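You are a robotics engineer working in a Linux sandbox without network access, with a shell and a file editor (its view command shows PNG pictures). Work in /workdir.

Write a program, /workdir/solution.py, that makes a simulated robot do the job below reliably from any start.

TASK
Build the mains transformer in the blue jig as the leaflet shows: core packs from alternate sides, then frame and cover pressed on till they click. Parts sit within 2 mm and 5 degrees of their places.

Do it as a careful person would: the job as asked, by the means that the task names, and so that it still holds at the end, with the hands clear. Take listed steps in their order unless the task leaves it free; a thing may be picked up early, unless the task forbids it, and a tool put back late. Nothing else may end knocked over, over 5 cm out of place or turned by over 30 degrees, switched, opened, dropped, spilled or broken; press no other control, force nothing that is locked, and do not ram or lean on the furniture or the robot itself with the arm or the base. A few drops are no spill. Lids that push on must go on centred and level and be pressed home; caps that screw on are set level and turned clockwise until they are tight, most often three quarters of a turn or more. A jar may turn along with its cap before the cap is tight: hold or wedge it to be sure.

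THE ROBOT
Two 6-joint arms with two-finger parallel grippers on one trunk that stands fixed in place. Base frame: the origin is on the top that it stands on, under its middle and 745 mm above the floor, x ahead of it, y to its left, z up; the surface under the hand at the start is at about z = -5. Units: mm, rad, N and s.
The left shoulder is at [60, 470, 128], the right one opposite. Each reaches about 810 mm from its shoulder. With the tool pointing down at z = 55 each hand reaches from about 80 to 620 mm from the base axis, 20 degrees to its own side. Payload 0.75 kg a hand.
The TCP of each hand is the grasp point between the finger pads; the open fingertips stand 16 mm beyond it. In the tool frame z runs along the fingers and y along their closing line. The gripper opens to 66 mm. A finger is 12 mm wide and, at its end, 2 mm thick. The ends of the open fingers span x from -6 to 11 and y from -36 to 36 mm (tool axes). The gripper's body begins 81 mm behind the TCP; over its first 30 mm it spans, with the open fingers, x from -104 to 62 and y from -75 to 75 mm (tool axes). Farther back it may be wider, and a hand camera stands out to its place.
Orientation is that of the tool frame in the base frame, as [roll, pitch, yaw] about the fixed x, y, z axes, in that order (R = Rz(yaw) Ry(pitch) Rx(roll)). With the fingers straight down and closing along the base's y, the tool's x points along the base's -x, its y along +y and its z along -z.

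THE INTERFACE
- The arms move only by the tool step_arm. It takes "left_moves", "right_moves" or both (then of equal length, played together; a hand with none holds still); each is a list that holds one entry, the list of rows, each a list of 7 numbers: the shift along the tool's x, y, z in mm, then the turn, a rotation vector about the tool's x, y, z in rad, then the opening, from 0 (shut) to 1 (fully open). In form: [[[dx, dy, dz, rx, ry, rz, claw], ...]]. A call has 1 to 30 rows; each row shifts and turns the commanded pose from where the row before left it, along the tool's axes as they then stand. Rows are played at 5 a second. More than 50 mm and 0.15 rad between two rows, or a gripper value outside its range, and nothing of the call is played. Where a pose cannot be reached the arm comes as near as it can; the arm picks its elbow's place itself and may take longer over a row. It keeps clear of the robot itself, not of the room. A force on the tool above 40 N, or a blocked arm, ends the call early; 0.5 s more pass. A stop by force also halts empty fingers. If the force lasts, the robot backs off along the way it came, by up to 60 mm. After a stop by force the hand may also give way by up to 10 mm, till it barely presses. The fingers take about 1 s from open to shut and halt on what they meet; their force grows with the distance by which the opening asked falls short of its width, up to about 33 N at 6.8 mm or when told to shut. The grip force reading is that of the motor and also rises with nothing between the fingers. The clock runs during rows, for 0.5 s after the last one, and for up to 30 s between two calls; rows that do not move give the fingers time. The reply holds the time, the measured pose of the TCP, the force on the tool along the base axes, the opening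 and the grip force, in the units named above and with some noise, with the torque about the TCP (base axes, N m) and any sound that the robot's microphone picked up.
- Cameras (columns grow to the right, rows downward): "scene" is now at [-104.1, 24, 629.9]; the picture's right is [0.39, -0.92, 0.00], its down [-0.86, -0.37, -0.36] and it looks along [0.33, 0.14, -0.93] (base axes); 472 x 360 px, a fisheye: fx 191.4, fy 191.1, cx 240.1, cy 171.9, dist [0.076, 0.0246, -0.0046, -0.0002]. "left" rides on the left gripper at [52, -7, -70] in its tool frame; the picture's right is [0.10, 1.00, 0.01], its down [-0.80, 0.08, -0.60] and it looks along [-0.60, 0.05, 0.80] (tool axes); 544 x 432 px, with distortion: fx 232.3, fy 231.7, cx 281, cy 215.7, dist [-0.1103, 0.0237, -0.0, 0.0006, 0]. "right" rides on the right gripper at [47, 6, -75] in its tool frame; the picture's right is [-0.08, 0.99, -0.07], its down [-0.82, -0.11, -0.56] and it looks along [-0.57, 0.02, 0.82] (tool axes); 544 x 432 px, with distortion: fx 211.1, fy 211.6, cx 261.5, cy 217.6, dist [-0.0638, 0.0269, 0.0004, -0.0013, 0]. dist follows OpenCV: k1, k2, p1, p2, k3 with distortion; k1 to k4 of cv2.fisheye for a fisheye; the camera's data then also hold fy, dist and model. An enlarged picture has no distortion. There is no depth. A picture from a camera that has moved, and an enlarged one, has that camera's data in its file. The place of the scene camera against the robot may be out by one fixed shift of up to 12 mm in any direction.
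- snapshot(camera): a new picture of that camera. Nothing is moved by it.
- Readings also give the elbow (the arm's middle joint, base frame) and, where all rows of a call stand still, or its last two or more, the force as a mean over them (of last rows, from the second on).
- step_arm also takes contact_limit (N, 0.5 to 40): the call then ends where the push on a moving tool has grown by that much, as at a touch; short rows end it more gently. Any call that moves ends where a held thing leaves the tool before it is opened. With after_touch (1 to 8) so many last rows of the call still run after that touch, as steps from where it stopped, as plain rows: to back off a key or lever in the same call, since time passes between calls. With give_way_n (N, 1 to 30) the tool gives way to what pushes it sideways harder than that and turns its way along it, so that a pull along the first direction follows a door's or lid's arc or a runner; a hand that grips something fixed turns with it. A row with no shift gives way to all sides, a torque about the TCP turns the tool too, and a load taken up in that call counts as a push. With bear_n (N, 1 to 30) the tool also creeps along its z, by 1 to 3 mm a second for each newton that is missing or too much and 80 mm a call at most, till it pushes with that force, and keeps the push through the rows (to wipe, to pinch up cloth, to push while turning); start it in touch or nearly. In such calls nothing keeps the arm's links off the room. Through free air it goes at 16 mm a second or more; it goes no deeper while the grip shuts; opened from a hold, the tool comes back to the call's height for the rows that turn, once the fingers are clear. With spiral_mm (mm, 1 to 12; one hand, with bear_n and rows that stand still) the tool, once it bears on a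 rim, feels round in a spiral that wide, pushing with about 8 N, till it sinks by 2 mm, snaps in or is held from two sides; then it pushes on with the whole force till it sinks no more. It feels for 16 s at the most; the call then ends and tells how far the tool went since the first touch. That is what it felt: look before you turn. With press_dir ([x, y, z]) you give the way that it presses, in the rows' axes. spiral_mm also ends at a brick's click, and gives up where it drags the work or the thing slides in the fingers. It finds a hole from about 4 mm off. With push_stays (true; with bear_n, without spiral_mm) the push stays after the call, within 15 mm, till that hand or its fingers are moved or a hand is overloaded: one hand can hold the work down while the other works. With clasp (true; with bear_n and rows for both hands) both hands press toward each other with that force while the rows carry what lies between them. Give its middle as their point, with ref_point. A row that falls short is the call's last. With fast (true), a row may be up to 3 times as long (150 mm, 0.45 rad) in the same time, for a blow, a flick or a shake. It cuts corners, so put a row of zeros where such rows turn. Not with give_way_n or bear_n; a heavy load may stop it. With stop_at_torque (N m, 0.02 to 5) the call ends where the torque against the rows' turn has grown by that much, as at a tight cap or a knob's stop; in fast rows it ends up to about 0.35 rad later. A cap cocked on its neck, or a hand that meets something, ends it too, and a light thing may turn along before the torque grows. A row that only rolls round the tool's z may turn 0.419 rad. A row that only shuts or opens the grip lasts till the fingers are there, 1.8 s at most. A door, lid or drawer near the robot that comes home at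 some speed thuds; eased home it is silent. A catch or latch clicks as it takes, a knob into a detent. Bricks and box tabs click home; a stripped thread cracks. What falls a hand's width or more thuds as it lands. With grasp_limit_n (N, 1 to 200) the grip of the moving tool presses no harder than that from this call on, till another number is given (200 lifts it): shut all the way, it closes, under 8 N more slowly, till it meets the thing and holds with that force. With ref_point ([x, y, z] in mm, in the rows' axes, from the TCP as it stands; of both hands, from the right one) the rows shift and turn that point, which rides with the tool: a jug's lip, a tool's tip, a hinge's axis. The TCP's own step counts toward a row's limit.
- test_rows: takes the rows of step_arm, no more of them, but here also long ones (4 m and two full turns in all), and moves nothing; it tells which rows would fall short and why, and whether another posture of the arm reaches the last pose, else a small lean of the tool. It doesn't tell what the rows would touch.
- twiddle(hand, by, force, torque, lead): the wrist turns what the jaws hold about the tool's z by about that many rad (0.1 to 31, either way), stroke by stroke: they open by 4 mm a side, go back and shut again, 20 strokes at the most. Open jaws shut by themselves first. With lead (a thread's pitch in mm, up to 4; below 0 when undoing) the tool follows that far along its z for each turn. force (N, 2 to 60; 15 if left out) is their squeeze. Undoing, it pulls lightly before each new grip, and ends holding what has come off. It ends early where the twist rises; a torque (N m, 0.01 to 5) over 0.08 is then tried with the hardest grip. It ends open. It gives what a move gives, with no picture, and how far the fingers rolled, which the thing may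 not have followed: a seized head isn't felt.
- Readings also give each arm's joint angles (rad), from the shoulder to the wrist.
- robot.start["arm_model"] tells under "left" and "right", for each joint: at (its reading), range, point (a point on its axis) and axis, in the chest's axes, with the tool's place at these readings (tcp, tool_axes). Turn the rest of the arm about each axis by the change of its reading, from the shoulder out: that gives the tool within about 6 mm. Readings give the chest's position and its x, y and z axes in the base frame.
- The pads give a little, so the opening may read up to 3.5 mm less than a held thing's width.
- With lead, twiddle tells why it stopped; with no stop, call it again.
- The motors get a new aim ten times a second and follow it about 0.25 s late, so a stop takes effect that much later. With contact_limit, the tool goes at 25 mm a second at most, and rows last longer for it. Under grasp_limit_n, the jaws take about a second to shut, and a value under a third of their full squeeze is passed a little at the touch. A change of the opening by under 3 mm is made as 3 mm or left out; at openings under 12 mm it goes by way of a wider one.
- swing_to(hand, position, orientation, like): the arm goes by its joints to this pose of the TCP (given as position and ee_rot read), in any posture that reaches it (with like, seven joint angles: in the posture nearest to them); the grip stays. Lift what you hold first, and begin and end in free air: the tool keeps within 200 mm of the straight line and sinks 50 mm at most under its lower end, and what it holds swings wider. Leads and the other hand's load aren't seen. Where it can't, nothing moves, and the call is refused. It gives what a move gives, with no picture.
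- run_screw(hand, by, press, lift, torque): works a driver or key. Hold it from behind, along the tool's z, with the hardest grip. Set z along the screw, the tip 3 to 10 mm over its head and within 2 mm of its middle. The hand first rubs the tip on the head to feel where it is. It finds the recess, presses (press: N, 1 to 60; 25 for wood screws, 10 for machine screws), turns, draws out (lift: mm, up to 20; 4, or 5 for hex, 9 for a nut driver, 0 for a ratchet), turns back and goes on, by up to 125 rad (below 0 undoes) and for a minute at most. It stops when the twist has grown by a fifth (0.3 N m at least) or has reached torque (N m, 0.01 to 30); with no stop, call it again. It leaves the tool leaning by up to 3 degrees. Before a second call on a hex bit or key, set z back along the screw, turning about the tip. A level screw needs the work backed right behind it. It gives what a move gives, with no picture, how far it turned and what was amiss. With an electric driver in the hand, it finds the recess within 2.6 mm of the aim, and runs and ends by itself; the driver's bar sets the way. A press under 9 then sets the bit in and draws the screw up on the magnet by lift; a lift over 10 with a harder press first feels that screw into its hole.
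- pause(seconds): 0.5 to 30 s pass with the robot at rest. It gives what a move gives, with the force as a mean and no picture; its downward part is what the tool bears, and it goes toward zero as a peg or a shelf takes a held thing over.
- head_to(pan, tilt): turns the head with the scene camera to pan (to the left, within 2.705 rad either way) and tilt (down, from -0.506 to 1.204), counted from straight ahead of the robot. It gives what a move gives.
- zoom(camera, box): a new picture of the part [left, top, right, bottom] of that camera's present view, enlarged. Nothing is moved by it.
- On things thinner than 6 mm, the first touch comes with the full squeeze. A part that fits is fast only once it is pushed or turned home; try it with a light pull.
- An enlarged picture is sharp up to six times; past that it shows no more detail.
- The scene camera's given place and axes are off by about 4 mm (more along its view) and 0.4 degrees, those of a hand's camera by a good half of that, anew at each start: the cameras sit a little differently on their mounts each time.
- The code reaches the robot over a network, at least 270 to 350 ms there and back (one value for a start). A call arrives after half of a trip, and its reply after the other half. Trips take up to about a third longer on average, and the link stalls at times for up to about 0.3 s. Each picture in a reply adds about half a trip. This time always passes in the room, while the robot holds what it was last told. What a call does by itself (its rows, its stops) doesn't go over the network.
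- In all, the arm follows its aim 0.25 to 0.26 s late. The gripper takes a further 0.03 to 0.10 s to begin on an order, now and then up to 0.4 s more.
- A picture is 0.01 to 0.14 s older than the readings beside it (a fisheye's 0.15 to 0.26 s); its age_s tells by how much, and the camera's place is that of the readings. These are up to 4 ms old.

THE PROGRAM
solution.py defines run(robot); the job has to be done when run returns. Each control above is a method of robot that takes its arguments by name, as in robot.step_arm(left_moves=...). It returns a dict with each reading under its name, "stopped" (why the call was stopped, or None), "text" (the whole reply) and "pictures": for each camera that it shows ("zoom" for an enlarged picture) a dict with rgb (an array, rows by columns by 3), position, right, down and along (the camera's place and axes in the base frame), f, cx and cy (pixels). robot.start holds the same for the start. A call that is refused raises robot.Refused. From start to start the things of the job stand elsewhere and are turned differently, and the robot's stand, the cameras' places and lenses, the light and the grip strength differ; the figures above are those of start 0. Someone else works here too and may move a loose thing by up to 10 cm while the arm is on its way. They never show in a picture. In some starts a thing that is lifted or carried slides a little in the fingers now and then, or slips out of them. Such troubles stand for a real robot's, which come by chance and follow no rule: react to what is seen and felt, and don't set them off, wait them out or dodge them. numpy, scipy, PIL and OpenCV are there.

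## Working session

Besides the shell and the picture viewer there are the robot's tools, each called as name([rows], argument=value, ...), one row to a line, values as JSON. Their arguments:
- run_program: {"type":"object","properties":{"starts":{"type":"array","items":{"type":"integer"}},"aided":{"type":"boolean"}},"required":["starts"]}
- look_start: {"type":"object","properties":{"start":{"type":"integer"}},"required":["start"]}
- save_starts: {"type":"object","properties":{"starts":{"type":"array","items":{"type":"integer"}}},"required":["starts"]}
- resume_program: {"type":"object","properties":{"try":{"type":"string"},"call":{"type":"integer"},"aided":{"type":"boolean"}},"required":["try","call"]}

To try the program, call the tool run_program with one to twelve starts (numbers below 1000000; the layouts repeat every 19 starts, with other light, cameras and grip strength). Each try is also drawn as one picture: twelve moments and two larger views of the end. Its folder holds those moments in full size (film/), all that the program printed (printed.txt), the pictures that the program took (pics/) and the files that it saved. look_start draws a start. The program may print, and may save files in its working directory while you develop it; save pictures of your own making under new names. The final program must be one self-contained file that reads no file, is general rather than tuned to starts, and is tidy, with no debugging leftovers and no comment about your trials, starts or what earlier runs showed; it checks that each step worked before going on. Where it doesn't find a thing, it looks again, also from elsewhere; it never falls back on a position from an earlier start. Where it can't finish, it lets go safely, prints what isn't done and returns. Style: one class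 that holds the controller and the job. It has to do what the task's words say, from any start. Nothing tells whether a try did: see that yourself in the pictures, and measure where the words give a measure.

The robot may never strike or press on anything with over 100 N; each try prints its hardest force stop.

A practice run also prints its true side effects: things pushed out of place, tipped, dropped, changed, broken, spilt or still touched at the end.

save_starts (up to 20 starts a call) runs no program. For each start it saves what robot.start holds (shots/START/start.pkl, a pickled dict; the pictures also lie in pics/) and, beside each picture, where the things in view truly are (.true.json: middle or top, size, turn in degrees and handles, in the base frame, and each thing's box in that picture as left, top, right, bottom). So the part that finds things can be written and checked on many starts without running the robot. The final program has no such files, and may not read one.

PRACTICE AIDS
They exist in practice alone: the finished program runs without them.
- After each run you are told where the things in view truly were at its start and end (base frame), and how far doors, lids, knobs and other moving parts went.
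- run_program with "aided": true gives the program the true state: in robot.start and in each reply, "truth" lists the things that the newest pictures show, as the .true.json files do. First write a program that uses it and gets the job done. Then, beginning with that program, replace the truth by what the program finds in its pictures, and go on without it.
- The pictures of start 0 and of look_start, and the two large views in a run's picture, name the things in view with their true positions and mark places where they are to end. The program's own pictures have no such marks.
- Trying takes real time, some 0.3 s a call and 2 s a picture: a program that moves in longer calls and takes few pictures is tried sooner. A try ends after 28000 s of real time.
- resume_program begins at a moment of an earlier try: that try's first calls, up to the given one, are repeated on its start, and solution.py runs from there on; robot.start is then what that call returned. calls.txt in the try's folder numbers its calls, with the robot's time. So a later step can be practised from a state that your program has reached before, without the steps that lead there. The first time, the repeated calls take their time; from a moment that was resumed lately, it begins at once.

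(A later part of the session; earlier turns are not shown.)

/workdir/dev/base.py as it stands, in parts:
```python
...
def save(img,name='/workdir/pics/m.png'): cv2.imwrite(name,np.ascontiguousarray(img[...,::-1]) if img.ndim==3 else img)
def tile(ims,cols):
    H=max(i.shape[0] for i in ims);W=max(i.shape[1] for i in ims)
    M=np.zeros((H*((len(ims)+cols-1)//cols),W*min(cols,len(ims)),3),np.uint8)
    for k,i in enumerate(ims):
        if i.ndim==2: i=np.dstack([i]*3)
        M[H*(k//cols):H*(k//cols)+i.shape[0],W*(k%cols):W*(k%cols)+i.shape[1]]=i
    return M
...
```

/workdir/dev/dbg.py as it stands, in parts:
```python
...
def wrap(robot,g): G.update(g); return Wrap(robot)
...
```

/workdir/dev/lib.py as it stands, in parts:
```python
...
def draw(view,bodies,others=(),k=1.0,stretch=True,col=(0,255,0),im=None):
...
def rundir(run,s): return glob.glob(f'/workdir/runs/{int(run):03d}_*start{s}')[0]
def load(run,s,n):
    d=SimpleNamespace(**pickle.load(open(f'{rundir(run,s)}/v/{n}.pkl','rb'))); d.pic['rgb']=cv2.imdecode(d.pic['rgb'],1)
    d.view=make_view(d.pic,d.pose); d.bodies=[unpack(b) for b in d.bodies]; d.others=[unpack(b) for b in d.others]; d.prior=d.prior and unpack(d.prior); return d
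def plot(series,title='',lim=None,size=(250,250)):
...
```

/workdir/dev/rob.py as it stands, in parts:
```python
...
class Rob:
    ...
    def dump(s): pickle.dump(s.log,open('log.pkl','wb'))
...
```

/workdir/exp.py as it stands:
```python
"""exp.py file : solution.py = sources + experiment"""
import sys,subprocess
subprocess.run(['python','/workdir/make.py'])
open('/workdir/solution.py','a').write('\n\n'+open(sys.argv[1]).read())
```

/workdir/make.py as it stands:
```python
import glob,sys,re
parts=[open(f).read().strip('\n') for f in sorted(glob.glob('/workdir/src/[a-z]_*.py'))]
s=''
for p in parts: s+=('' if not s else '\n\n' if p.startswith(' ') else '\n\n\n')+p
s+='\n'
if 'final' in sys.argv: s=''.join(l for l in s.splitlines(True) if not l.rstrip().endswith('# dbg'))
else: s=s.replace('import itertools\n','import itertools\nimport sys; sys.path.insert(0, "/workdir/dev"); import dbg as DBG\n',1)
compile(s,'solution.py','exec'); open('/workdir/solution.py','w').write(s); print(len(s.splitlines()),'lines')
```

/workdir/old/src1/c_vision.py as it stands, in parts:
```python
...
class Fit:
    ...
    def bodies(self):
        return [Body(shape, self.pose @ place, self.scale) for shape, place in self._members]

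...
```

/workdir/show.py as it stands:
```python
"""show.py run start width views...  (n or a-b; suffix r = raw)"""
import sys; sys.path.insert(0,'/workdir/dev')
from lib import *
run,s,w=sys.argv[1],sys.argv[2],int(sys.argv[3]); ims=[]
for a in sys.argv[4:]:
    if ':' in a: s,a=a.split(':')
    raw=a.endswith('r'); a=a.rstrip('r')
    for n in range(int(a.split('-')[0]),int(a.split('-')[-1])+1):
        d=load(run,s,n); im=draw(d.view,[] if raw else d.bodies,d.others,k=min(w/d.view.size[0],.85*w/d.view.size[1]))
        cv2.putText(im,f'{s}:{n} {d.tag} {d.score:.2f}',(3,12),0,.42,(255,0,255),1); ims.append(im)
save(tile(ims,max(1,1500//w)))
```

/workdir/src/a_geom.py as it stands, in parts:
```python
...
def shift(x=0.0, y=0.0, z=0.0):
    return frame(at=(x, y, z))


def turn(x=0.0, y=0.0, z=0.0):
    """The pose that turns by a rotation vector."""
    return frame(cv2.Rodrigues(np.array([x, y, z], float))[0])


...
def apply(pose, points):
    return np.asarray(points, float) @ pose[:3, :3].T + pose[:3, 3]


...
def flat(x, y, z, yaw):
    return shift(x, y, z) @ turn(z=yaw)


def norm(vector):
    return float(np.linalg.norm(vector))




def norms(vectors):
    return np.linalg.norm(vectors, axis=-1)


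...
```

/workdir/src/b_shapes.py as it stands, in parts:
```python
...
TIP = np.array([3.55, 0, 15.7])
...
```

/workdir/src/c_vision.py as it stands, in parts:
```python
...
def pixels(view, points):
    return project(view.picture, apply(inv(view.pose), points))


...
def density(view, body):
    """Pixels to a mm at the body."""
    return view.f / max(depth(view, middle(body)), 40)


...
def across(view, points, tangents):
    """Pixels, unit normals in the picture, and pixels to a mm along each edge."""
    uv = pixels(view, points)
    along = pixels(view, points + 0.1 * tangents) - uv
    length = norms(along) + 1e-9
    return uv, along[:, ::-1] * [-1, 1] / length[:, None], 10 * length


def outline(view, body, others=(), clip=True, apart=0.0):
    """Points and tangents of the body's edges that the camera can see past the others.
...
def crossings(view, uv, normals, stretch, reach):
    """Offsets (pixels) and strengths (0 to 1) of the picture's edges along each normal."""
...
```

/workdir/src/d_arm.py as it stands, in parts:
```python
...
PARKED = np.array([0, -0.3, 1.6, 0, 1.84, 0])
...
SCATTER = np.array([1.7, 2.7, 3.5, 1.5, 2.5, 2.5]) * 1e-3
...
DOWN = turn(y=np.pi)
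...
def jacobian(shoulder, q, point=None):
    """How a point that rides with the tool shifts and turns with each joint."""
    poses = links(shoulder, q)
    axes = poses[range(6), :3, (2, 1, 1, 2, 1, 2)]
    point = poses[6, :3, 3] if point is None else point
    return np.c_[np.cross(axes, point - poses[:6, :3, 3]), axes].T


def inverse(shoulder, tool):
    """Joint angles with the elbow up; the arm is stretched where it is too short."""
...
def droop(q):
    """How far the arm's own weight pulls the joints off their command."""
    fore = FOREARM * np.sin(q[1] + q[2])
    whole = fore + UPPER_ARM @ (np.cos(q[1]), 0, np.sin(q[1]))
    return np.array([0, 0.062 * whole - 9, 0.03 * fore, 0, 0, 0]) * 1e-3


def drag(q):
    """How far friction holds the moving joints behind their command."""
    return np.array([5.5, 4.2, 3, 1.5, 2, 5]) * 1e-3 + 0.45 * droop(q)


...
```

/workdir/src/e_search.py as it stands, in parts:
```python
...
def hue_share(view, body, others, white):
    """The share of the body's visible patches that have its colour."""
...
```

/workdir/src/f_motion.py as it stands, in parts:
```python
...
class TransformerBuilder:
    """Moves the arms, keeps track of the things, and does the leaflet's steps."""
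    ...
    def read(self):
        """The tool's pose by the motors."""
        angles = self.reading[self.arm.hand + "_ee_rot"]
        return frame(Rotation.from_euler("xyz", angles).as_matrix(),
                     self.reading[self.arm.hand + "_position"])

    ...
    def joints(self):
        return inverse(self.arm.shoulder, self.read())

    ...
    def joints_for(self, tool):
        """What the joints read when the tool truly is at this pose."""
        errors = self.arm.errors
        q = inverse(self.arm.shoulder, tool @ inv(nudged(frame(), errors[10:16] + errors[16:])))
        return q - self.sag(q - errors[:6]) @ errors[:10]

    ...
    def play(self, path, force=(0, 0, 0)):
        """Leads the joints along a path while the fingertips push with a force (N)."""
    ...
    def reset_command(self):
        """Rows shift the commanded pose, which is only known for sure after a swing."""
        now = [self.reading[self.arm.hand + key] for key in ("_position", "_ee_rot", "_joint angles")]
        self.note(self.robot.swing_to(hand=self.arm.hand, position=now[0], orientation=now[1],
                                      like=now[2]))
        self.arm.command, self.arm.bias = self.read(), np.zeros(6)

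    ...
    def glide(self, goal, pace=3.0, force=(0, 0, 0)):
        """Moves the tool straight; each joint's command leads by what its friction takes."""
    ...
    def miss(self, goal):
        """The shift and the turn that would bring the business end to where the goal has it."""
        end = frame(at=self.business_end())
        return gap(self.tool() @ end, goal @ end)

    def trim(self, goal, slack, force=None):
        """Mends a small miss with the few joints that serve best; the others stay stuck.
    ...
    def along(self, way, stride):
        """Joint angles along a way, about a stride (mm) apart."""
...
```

```bash
cd /workdir && cat > dev/mv2.py <<'E'
import sys,glob,numpy as np
f=glob.glob(f'/workdir/runs/{int(sys.argv[1]):03d}_start{sys.argv[2]}/moves.txt')[0]
g=lambda v,n=4,p=0:''.join(f'{x:{n}.{p}f}' for x in v)
for l in open(f):
    l=l.split()
    if not int(sys.argv[3])<=int(l[0])<=int(sys.argv[4]): continue
    A=np.array(l[4:],float); q,q0,r,b,e=[A[6*k:6*k+6] for k in range(5)]
    print(l[0],l[1].ljust(6),l[2][0],l[3].ljust(3),'want',g((q-q0)*1e3),'| got',g((r-q0)*1e3),'| bias',g(b*1e3),'| e',g(e[:3],5,1))
E
python dev/mv2.py 27 3 0 600; python show.py 27 3 500 2r 5r 27 
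```

```text
438 glide  r -   want    0 -27 -91   0 118   0 | got   -0 -49-103   2 121  -3 | bias   -2 -18   4  16   0  -5 | e   0.3  1.8 14.4
444 glide  r -   want    1  34  39  -1 -59  -1 | got   -1  28  32  -2 -56  -4 | bias    0   0   0   0   0   0 | e   1.5  1.4  5.1
445 trim   r -   want    0   9   0   5   5   0 | got    1   4 -10   3   5   2 | bias    0   0   0   0   0   0 | e   0.8  2.9  6.0
446 trim   r -   want    0   0  21   1 -11   0 | got   -1  -1  20   3 -10  -0 | bias    0   2   0   1   0   0 | e  -0.1  0.1  0.9
447 glide  r -   want    2  39  59  -5 -95   1 | got    3  35  55  -7 -92   1 | bias    0   2   0   0  -0   0 | e  -0.1  0.8  2.9
448 trim   r -   want    0   6   0  -1   1   2 | got    1  -0  -2  -3  -0   2 | bias    0   2   0   0  -0   0 | e   0.5  1.4  3.8
449 trim   r -   want    0   7   0   1   4   0 | got   -0   2  -6   0   4  -1 | bias    0   4   0   1   0  -0 | e   0.9  2.2  4.3
450 trim   r -   want    0   8   0   2   8   0 | got   -1   4  -2   4   4  -1 | bias    0   5   0   1   0  -0 | e   0.2  1.7  2.6
451 trim   r -   want    0   5   0  -1   6   0 | got    0   1 -10  -2  16   0 | bias    0   6   0   0   2  -0 | e   0.5  1.2  4.9
452 trim   r -   want    0   0  17   0 -18   2 | got    1   0  10  -2 -14   6 | bias    0   7   0   1  -2  -0 | e   0.4  1.1  2.0
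453 trim   r -   want    0   4   0   2   4  -4 | got    0  -1   6   0  -7  -5 | bias    0   7   2   1  -3  -1 | e   0.2  0.8  1.0
454 trim   r -   want    0   2   0   0   4   2 | got   -0   3  -3   1  11   1 | bias    0   9   2   1   0  -1 | e  -0.2 -0.7  0.4
455 trim   r -   want    0   0   0   0  -4   0 | got    0  -0   0  -1  -2   0 | bias    0   9   2   1  -2  -0 | e   0.0 -0.5 -0.0
459 glide  r -   want    0 -48-103   0 151  -1 | got    1 -48-101   1 146  -5 | bias    0   9   2   1  -3  -0 | e  -0.4  0.7 -0.9
474 glide  l -   want  -11  92  81   1-155 -13 | got   -9  92  77  -1-150 -13 | bias    0   0   0   0   0   0 | e   0.5 -0.3  1.1
477 trim   l -   want   -2   5   7   2 -13   0 | got   -1   4   3   0  -9   3 | bias    0   0   0   0   0   0 | e   0.9 -0.6  1.3
478 glide  l -   want   -1  35  26   2 -59  -4 | got   -0  36  25   4 -58  -6 | bias   -0   0   1   0  -1   0 | e   0.2  0.4 -0.2
480 glide  l fra want    0 -39 -25  -1  64   1 | got   -0 -35 -28   1  71  -3 | bias   -0   0   1   0  -1   0 | e  -0.2  0.3 -0.5
485 glide  l fra want    4  25  18 -14 -37  10 | got    1  24  16 -13 -37   8 | bias   -0   0   1   0  -1   0 | e  -0.5 -0.9  1.2
488 trim   l fra want    0   2   0   1   3   0 | got    1   3  -1   3   6   2 | bias   -0   0   1   0  -1   0 | e   0.7  0.5 -0.0
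489 trim   l fra want    0   0   0  -4  -2   0 | got   -1   2  -2   2  -4  -2 | bias   -0   0   1  -0  -2   0 | e   0.7 -0.7 -0.4
490 trim   l fra want    0   0   0  -3   4  -1 | got    0  -1   1  -3   4  -2 | bias   -0   0   1  -2  -1   0 | e   0.1  0.3  0.2
491 glide  l fra want    1   2  17  -2 -24   2 | got    0   2  11  -3 -20   2 | bias   -0   0   1  -2  -1   0 | e  -0.1 -0.9  1.6
492 glide  l fra want    0   4  14   1 -16   0 | got    0   1  -1   1  -4   0 | bias   -0   0   1  -2  -1   0 | e   0.5 -1.7  5.7
493 trimF  l fra want    0   2   0   0   8   0 | got    0  -2  -0   2  10   0 | bias   -0   0   1  -2  -1   0 | e   0.3  0.4  1.8
494 trimF  l fra want    0   2   0  -2  -2   0 | got   -0   2   1  -2  -5   2 | bias   -0   0   1  -2  -1   0 | e  -0.0 -0.3 -0.5
495 trimF  l fra want    0   3   0   0   0  -2 | got   -0   1  -1   1   8  -3 | bias   -0   0   1  -2  -1   0 | e  -0.3  1.2  1.3
496 trimF  l fra want    0   2   0   0  -6   0 | got    0   8  -2  -0  -6   1 | bias   -0   0   1  -2  -1   0 | e   0.3 -0.3 -2.4
497 glide  l fra want    0  -2  24  -1 -31  -0 | got   -0  -1  19  -4 -27   0 | bias   -0   0   1  -2  -1   0 | e  -0.4 -0.9  1.1
498 glide  l fra want    0   4  14   3 -17  -1 | got    1  -0  18   2 -25   1 | bias   -0   0   1  -2  -1   0 | e   0.1 -0.7  1.1
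499 glide  l fra want   -0  10   5   1  -6  -2 | got    0   4  12  -0 -16   1 | bias   -0   0   1  -2  -1   0 | e   0.1 -0.3  0.6
500 glide  l fra want   -0  11   3   1  -5  -3 | got   -1   9   7   1 -11  -3 | bias   -0   0   1  -2  -1   0 | e  -0.3 -0.0 -0.1
501 glide  l fra want    0  10   5   1 -11   0 | got    0  10   5   1 -11   1 | bias   -0   0   1  -2  -1   0 | e   0.0 -0.0  0.0
518 glide  l -   want    0 -24 -38  -0  62   0 | got   -1 -23 -40  -0  64  -1 | bias   -0   0   1  -2  -1   0 | e  -0.3 -0.4  0.3
525 glide  l -   want   -1  64  74   4-121  -2 | got    0  62  72   2-119  -3 | bias   -0   0   1  -2  -1   0 | e   0.3  0.2  1.1
```

View /workdir/pics/m.png

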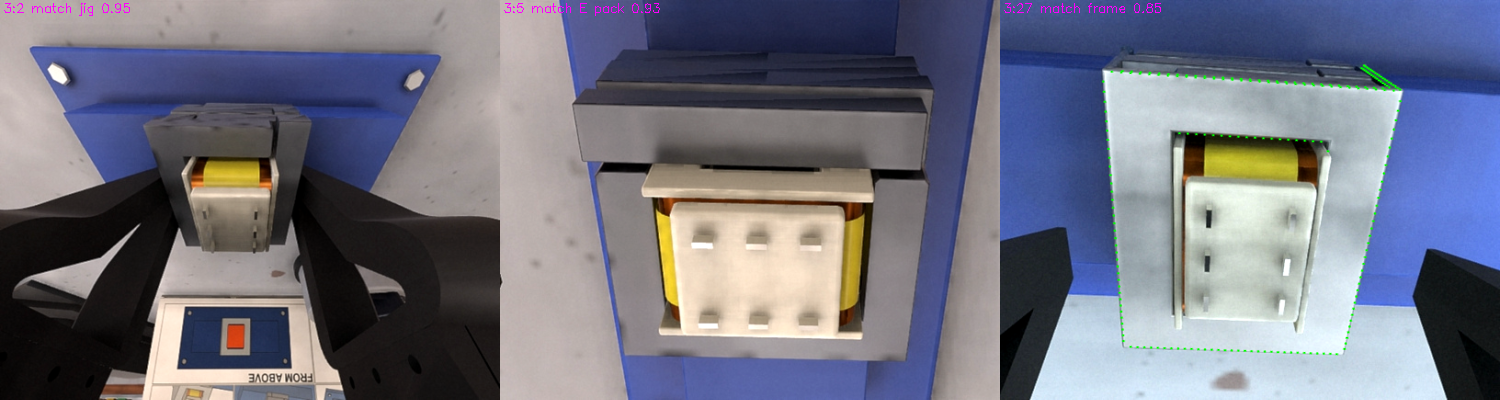

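```bash
cd /workdir && cat > dev/t.py <<'E'
from lib import *
ims=[]
s=3
q0,O=pickle.load(open(rundir(23,s)+'/out.pkl','rb'))
c=np.array([o[2]-q0 for o in O])*1e3; m=np.array([o[3]-q0 for o in O])*1e3
r=np.array([np.delete(o[4]['right_joint angles'],2) for o in O])*1e3; r=r-(r-m).mean(0); r=(r+m)/2
tau=np.array([jacobian(np.zeros(3),x[3]).T@np.r_[x[4]['right_force'],np.array(x[4]['right_wrist_torque'])*1e3] for x in O])/1e3
K=[60,140,170,50,80,15]; n=np.arange(len(O))
for j in range(5):
    ims.append(plot([(n,(r-c)[:,j]),(n,tau[:,j]/K[j]*1e3)],title=f'j{j+1} read-cmd (red), tau/K (green)',size=(1400,200),lim=([0,-28],[len(O),28])))
save(tile(ims,1))
E
cd dev && python t.py
```

```text
(no output)
```

View /workdir/pics/m.png

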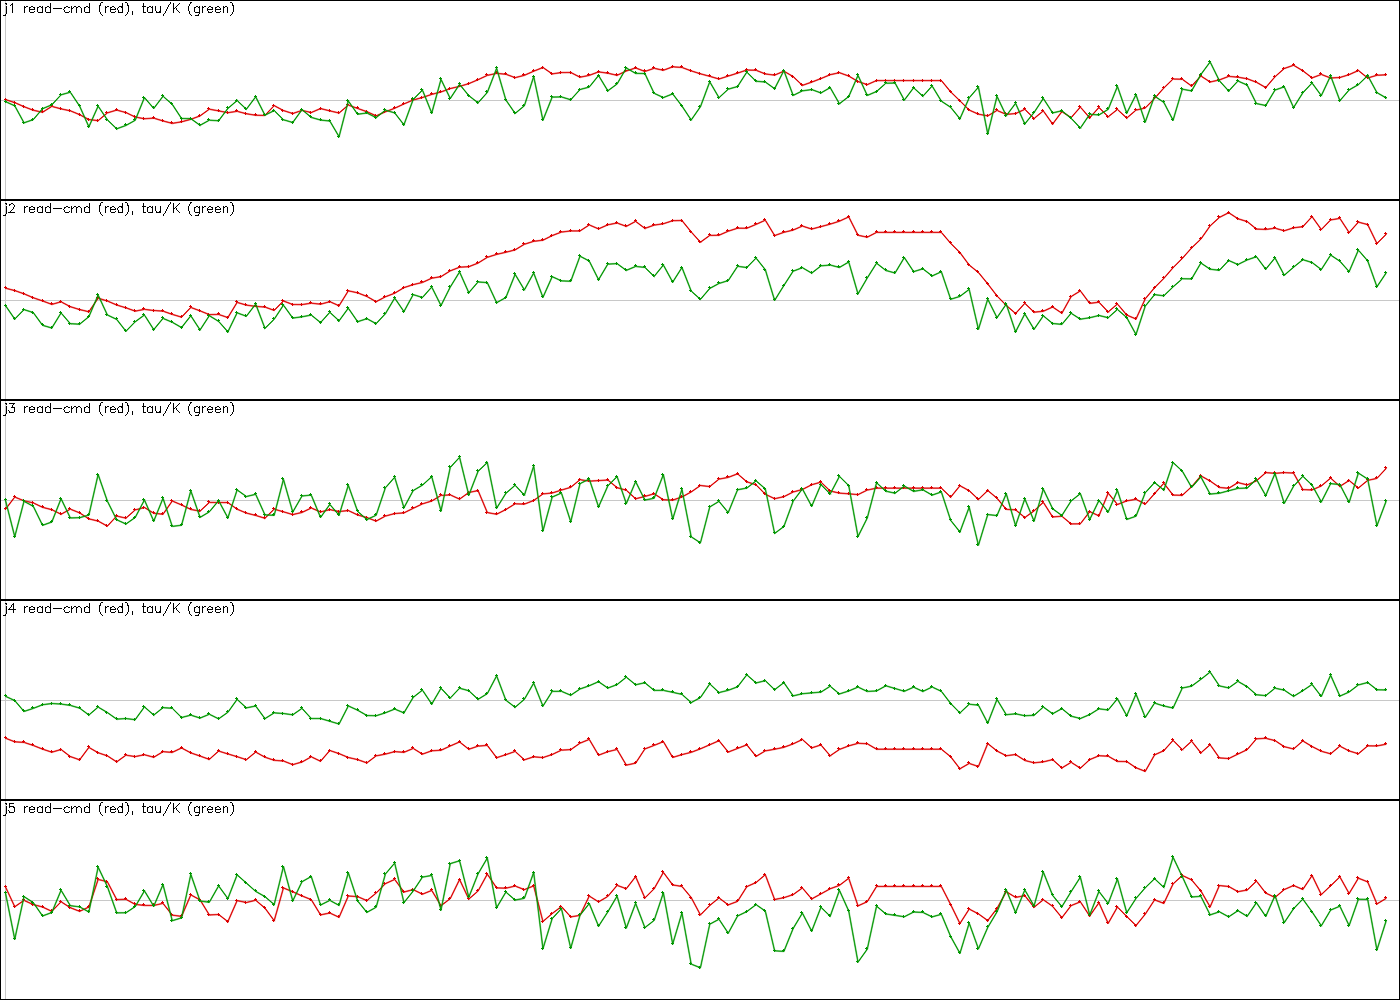

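```bash
cd /workdir && cat > dev/t.py <<'E'
from lib import *
np.set_printoptions(precision=2)
for run,s in ((23,3),(23,22),(22,3)):
    O=pickle.load(open(rundir(run,s)+'/out.pkl','rb'))
    if run==23: O=O[1]
    O=[o[-3:] for o in O]
    c=np.array([o[0] for o in O]); m=np.array([o[1] for o in O])
    r=np.array([np.delete(o[2]['right_joint angles'],2) for o in O]); r=r-(r-m).mean(0); r=(2*r+m)/3
    tau=np.array([jacobian(np.zeros(3),x[1]).T@np.r_[x[2]['right_force'],np.array(x[2]['right_wrist_torque'])*1e3] for x in O])/1e3
    X=np.c_[r-c,np.ones(len(r))]; K=np.linalg.lstsq(X,tau,rcond=None)[0]
    print(K.T); print('sd',tau.std(0),'res',(tau-X@K).std(0))
    print(np.corrcoef((r-c).T))
E
cd dev && python t.py
```

```text
[[ -1.13   5.29  19.53 -12.05   8.7   12.67  -0.34]
 [ -7.49  55.94  68.98  10.9   71.28   0.35  -0.21]
 [ 38.06 -55.63  91.19  -1.83 198.14  10.07   0.2 ]
 [  6.54   3.46  11.5   -0.79   6.39   7.34  -0.11]
 [ 36.35 -69.37  36.27 -11.45 110.62   5.17   0.18]
 [  5.33   2.41   0.47   6.99  -0.17   1.86   0.07]]
sd [0.27 0.98 0.9  0.19 0.51 0.08] res [0.2  0.29 0.62 0.1  0.34 0.03]
[[1.   0.94 0.74 0.44 0.5  0.94]
 [0.94 1.   0.79 0.44 0.51 0.89]
 [0.74 0.79 1.   0.49 0.18 0.67]
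 [0.44 0.44 0.49 1.   0.33 0.42]
 [0.5  0.51 0.18 0.33 1.   0.53]
 [0.94 0.89 0.67 0.42 0.53 1.  ]]
[[ 32.12   2.1    2.27  -3.66   6.4    1.3   -0.11]
 [ 28.36  33.33  87.24  -2.45  77.12 -11.86  -0.16]
 [ 48.29 -76.29 138.65  19.29 219.02   2.84   0.5 ]
 [ 26.24  -2.48   4.23   2.99   7.61   4.38   0.  ]
 [ 20.99 -71.25  62.71  10.73 121.13   9.49   0.38]
 [  7.66  -1.31   0.59  12.07   2.46   3.69   0.13]]
sd [0.31 1.   0.91 0.18 0.51 0.07] res [0.25 0.27 0.48 0.11 0.23 0.04]
[[1.   0.93 0.84 0.5  0.66 0.6 ]
 [0.93 1.   0.78 0.5  0.65 0.42]
 [0.84 0.78 1.   0.54 0.48 0.59]
 [0.5  0.5  0.54 1.   0.5  0.22]
 [0.66 0.65 0.48 0.5  1.   0.52]
 [0.6  0.42 0.59 0.22 0.52 1.  ]]
[[ 26.02  13.25  -6.29   9.38  -1.46  -5.25   0.03]
 [ -6.71  53.55  93.97 -58.    81.07 -11.63  -1.21]
 [-49.58 -24.17 134.14 -56.89 212.16 -14.92  -0.84]
 [ 10.65   6.76  -0.41  11.07   2.33   5.49   0.04]
 [-27.04 -42.05  54.68 -10.49 117.24  -5.76   0.  ]
 [  0.24   1.55   0.92  10.25   0.33   7.83   0.1 ]]
sd [0.25 0.72 1.05 0.13 0.59 0.05] res [0.21 0.32 0.74 0.1  0.42 0.03]
[[ 1.    0.57  0.45  0.31 -0.    0.59]
 [ 0.57  1.    0.14  0.47  0.35  0.24]
 [ 0.45  0.14  1.    0.4  -0.35  0.36]
 [ 0.31  0.47  0.4   1.    0.08  0.02]
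 [-0.    0.35 -0.35  0.08  1.   -0.07]
 [ 0.59  0.24  0.36  0.02 -0.07  1.  ]]
```

```bash
cd /workdir && cp dev/x2.py dev/x3.py && cat > dev/x2.py <<'E'
def run(robot):
    import pickle
    robot=DBG.wrap(robot,globals()); b=TransformerBuilder(robot); out=[]; rng=np.random.default_rng(int(abs(b.reading['left_force'][0])*100+b.reading['right_position'][0]))
    for b.arm in b.arms:
        q = b.joints(); b.play(b.along([q, np.r_[q[0], PARKED[1:5], q[5]], PARKED], 27)); b.reset_command()
    slack=np.array([.45,.45,.8,.014,.014,.01])
    def choose(goal):
        q=b.joints(); rates=jacobian(b.arm.shoulder,q,apply(b.read(),TIP))/slack[:,None]; miss=b.miss(goal)/slack
        st=lambda f:np.linalg.lstsq(rates*f,miss,rcond=None)[0]
        f=min(np.array(list(itertools.product((0,1),repeat=6)))[1:],key=lambda f:norm(np.c_[rates@st(f)-miss,.4*rates*SCATTER*f]))
        return q,f,st(f),inverse(b.arm.shoulder,b.arm.command)+droop(q)-b.arm.bias
    def A(goal): b.trim(goal,slack)
    def B(goal):
        q,f,s,c=choose(goal); e=q+s+drag(q)*np.clip(s/.001,-1,1); b.play([c+(e-c)*k for k in(.5,.75,.9,1)])
    def C(goal):
        q,f,s,c=choose(goal); sg=np.sign(s)*f; e=np.where(f,np.where((c-q)*sg>.4*drag(q),c+.7*s,q+.7*s+.6*sg*drag(q)),c); b.play([c+(e-c)*k for k in(.5,.75,.9,1)])
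    def D(goal):
        b.play([b.joints_for(shift(z=k)@goal) for k in (4,7,7)]); b.glide(goal,2.0)
    def E(goal):
        q,f,s,c=choose(goal); sg=np.sign(s)*f; e=np.where(f,np.where((c-q)*sg>.4*drag(q),c+.7*s,q+.7*s+.6*sg*drag(q)),q+.6*(c-q)); e[3:]=(c+.6*s)[3:]
        b.play([c+(e-c)*min(1,.4+k*.15)+np.array([0,0,0,6,5,8])*1e-3*f*(1-k/6)*(-1)**k for k in range(7)])
    for b.arm in b.arms:
        sg=np.sign(b.arm.shoulder[1])
        for r,z,a,yaw,p in ((300,100,.2,0,0),(420,100,.6,2,0),(500,100,.6,-1,0)):
            T=flat(*b.arm.shoulder[:2],z,-sg*a)@shift(r)@turn(y=p)@turn(z=yaw)@DOWN
            for m in (A,B,C,D,E):
                b.arm.bias*=0; goal=shift(*rng.normal(0,4,2),0)@T
                b.play(b.along([b.joints(),b.joints_for(shift(z=20)@T)],27)); b.glide(goal); e=[b.miss(goal)]
                for k in range(6): m(goal); e.append(b.miss(goal))
                out.append((m.__name__,np.array(e)))
        b.play(b.along([b.joints(),PARKED],27))
    pickle.dump(out,open('out.pkl','wb'))
E
python exp.py dev/x2.py
```

```text
1578 lines
```

run_program(starts=[3,22,5], aided=true)

```text
start 3: the program ran to its end; ended at 563 s after 282 calls; force stops 0; side effects: none; picture: runs/028_start3/film.png
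truly, at the start (base frame, mm): mains coil middle [218.0, 234.0, 22.0], turned 140.0 degrees; e-shaped core pack middle [504.0, 217.0, 11.0], turned 141.0 degrees; straight core pack middle [38.0, -212.0, 10.0], turned 41.0 degrees; e-shaped core pack middle [438.0, 271.0, 11.0], turned 141.0 degrees; straight core pack middle [93.0, -284.0, 10.0], turned -149.0 degrees; e-shaped core pack middle [453.0, 161.0, 11.0], turned 79.0 degrees; straight core pack middle [81.0, -175.0, 10.0], turned 41.0 degrees; e-shaped core pack middle [382.0, 202.0, 11.0], turned 52.0 degrees; straight core pack middle [137.0, -239.0, 10.0], turned 41.0 degrees; clamp frame middle [321.0, 301.0, 12.0], turned -83.0 degrees; terminal cover middle [493.0, 319.0, 1.0], turned 55.0 degrees; long pack rest middle [444.0, 208.0, 0.0], turned 141.0 degrees; short pack rest middle [88.0, -226.0, 0.0], turned -49.0 degrees
truly, at the end (base frame, mm): mains coil middle [218.0, 234.0, 22.0], turned 140.0 degrees; e-shaped core pack middle [504.0, 217.0, 11.0], turned 141.0 degrees; straight core pack middle [38.0, -212.0, 10.0], turned 41.0 degrees; e-shaped core pack middle [438.0, 271.0, 11.0], turned 141.0 degrees; straight core pack middle [93.0, -284.0, 10.0], turned -149.0 degrees; e-shaped core pack middle [453.0, 161.0, 11.0], turned 79.0 degrees; straight core pack middle [81.0, -175.0, 10.0], turned 41.0 degrees; e-shaped core pack middle [382.0, 202.0, 11.0], turned 52.0 degrees; straight core pack middle [137.0, -239.0, 10.0], turned 41.0 degrees; clamp frame middle [321.0, 301.0, 12.0], turned -83.0 degrees; terminal cover middle [493.0, 319.0, 1.0], turned 55.0 degrees; long pack rest middle [444.0, 208.0, 0.0], turned 141.0 degrees

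start 22: the program ran to its end; ended at 567 s after 282 calls; force stops 0; side effects: none; picture: runs/028_start22/film.png
truly, at the start (base frame, mm): mains coil middle [218.0, 234.0, 22.0], turned 140.0 degrees; e-shaped core pack middle [504.0, 217.0, 11.0], turned 141.0 degrees; straight core pack middle [38.0, -212.0, 10.0], turned 41.0 degrees; e-shaped core pack middle [438.0, 271.0, 11.0], turned 141.0 degrees; straight core pack middle [93.0, -284.0, 10.0], turned -149.0 degrees; e-shaped core pack middle [453.0, 161.0, 11.0], turned 79.0 degrees; straight core pack middle [81.0, -175.0, 10.0], turned 41.0 degrees; e-shaped core pack middle [382.0, 202.0, 11.0], turned 52.0 degrees; straight core pack middle [137.0, -239.0, 10.0], turned 41.0 degrees; clamp frame middle [321.0, 301.0, 12.0], turned -83.0 degrees; terminal cover middle [493.0, 319.0, 1.0], turned 55.0 degrees; long pack rest middle [444.0, 208.0, 0.0], turned 141.0 degrees; short pack rest middle [88.0, -226.0, 0.0], turned -49.0 degrees
truly, at the end (base frame, mm): mains coil middle [218.0, 234.0, 22.0], turned 140.0 degrees; e-shaped core pack middle [504.0, 217.0, 11.0], turned 141.0 degrees; straight core pack middle [38.0, -212.0, 10.0], turned 41.0 degrees; e-shaped core pack middle [438.0, 271.0, 11.0], turned 141.0 degrees; straight core pack middle [93.0, -284.0, 10.0], turned -149.0 degrees; e-shaped core pack middle [453.0, 161.0, 11.0], turned 79.0 degrees; straight core pack middle [81.0, -175.0, 10.0], turned 41.0 degrees; e-shaped core pack middle [382.0, 202.0, 11.0], turned 52.0 degrees; straight core pack middle [137.0, -239.0, 10.0], turned 41.0 degrees; clamp frame middle [321.0, 301.0, 12.0], turned -83.0 degrees; terminal cover middle [493.0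, 319.0, 1.0], turned 55.0 degrees; long pack rest middle [444.0, 208.0, 0.0], turned 141.0 degrees

start 5: the program ran to its end; ended at 568 s after 283 calls; force stops 0; side effects: none; picture: runs/028_start5/film.png
truly, at the start (base frame, mm): mains coil middle [448.0, 331.0, 19.0], turned 3.0 degrees; e-shaped core pack middle [72.0, -297.0, 9.0], turned -71.0 degrees; straight core pack middle [248.0, 176.0, 9.0], turned 175.0 degrees; e-shaped core pack middle [151.0, -282.0, 9.0], turned 109.0 degrees; straight core pack middle [246.0, 254.0, 9.0], turned -105.0 degrees; e-shaped core pack middle [43.0, -235.0, 9.0], turned 22.0 degrees; straight core pack middle [192.0, 181.0, 9.0], turned 82.0 degrees; e-shaped core pack middle [126.0, -202.0, 9.0], turned 22.0 degrees; straight core pack middle [199.0, 265.0, 9.0], turned 175.0 degrees; clamp frame middle [221.0, -79.0, 9.0], turned -140.0 degrees; terminal cover middle [116.0, 130.0, -1.0], turned -104.0 degrees; short pack rest middle [223.0, 220.0, -2.0], turned 85.0 degrees; long pack rest middle [100.0, -262.0, -2.0], turned 22.0 degrees
truly, at the end (base frame, mm): mains coil middle [448.0, 331.0, 19.0], turned 3.0 degrees; e-shaped core pack middle [72.0, -297.0, 9.0], turned -71.0 degrees; straight core pack middle [248.0, 176.0, 9.0], turned 175.0 degrees; e-shaped core pack middle [151.0, -282.0, 9.0], turned 109.0 degrees; straight core pack middle [246.0, 254.0, 9.0], turned -105.0 degrees; e-shaped core pack middle [43.0, -235.0, 9.0], turned 22.0 degrees; straight core pack middle [192.0, 181.0, 9.0], turned 82.0 degrees; e-shaped core pack middle [126.0, -202.0, 9.0], turned 22.0 degrees; straight core pack middle [199.0, 265.0, 9.0], turned 175.0 degrees; clamp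 frame middle [221.0, -79.0, 9.0], turned -140.0 degrees; terminal cover middle [116.0, 130.0, -1.0], turned -104.0 degrees; short pack rest middle [223.0, 220.0, -2.0], turned 85.0 degrees; long pack rest middle [100.0, -262.0, -2.0], turned 22.0 degrees
```

```bash
cd /workdir && cat > dev/t.py <<'E'
from lib import *
O=sum([pickle.load(open(f,'rb')) for f in glob.glob('/workdir/runs/%03d_*/out.pkl'%int(sys.argv[1]))],[])
for m in sorted({o[0] for o in O}):
    e=np.array([o[1] for o in O if o[0]==m]); l=norms(e[...,:2]); z=np.abs(e[...,2]); ok=(l<.45)&(z<.8)
    print(m,'lat',np.sqrt((l**2).mean(0)),'z',np.sqrt((z**2).mean(0)),'ok by',np.maximum.accumulate(ok,1).mean(0),'max',l[:,1:].max().round(1),z[:,1:].max().round(1))
print(np.mean([o[1][0] for o in O],0))
E
cd dev; python t.py 28
```

```text
A lat [1.11 0.93 0.89 0.79 0.94 0.76 0.7 ] z [1.05 0.75 0.93 1.07 1.   0.56 0.43] ok by [0.06 0.28 0.44 0.5  0.67 0.67 0.78] max 2.7 3.9
B lat [1.24 0.84 0.84 0.85 0.76 0.87 0.81] z [1.47 0.87 1.03 0.84 0.6  0.41 0.9 ] ok by [0.06 0.22 0.33 0.39 0.39 0.44 0.5 ] max 1.8 3.5
C lat [1.05 1.87 1.39 1.08 0.84 0.79 0.92] z [1.46 1.26 1.38 1.24 0.98 0.89 0.78] ok by [0.06 0.11 0.17 0.28 0.33 0.56 0.67] max 3.5 3.1
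D lat [1.16 1.25 1.18 1.2  1.03 1.03 1.08] z [1.23 1.42 1.56 1.41 1.47 1.25 1.39] ok by [0.06 0.17 0.28 0.28 0.33 0.33 0.33] max 2.4 3.3
E lat [1.22 0.94 1.08 0.76 0.73 0.71 0.71] z [1.42 1.15 1.02 0.41 0.5  0.56 0.64] ok by [0.   0.11 0.17 0.28 0.56 0.72 0.72] max 2.5 3.3
[-0.7   0.13 -0.89  0.    0.    0.  ]
```

```bash
cd /workdir && cat > dev/t.py <<'E'
from lib import *
ims=[]
for run,s,n in ((21,3,126),(21,3,127),(27,3,21),(27,3,25),(21,5,126),(21,5,127)):
    d=load(run,s,n); v=d.view; b=d.bodies[0]
    P,T=outline(v,b,d.others,apart=2.5); off,st=crossings(v,*across(v,P,T),6); w=np.hypot(.9,.3*density(v,b)); h=(st*np.exp(-.5*(off/w)**2)).max(1)
    print(d.tag,d.score,h.mean(),hue_share(v,b,d.others,d.white))
    k=min(500/v.size[0],480/v.size[1]); im=draw(v,[],k=k)
    for u,x in zip((pixels(v,P)+.5)*k-.5,h): cv2.circle(im,(int(u[0]*16),int(u[1]*16)),9,(0,255,0) if x>.5 else (255,0,0),-1,cv2.LINE_AA,4)
    ims.append(im)
save(tile(ims,3))
E
cd dev; python t.py
```

```text
match frame 0.6625698973052555 0.8701356443337886 0.6666666666666666
match frame 0.5121396487470066 0.8852113095825842 0.4166666666666667
match frame 0.7937477730266477 0.9077486738024211 0.8333333333333334
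match frame 0.7105686034446952 0.7954203314929016 0.8333333333333334
match frame 0.8720104227120201 0.9299888499093688 0.9166666666666666
match frame 0.6250224352054169 0.8934414865585869 0.6666666666666666
```

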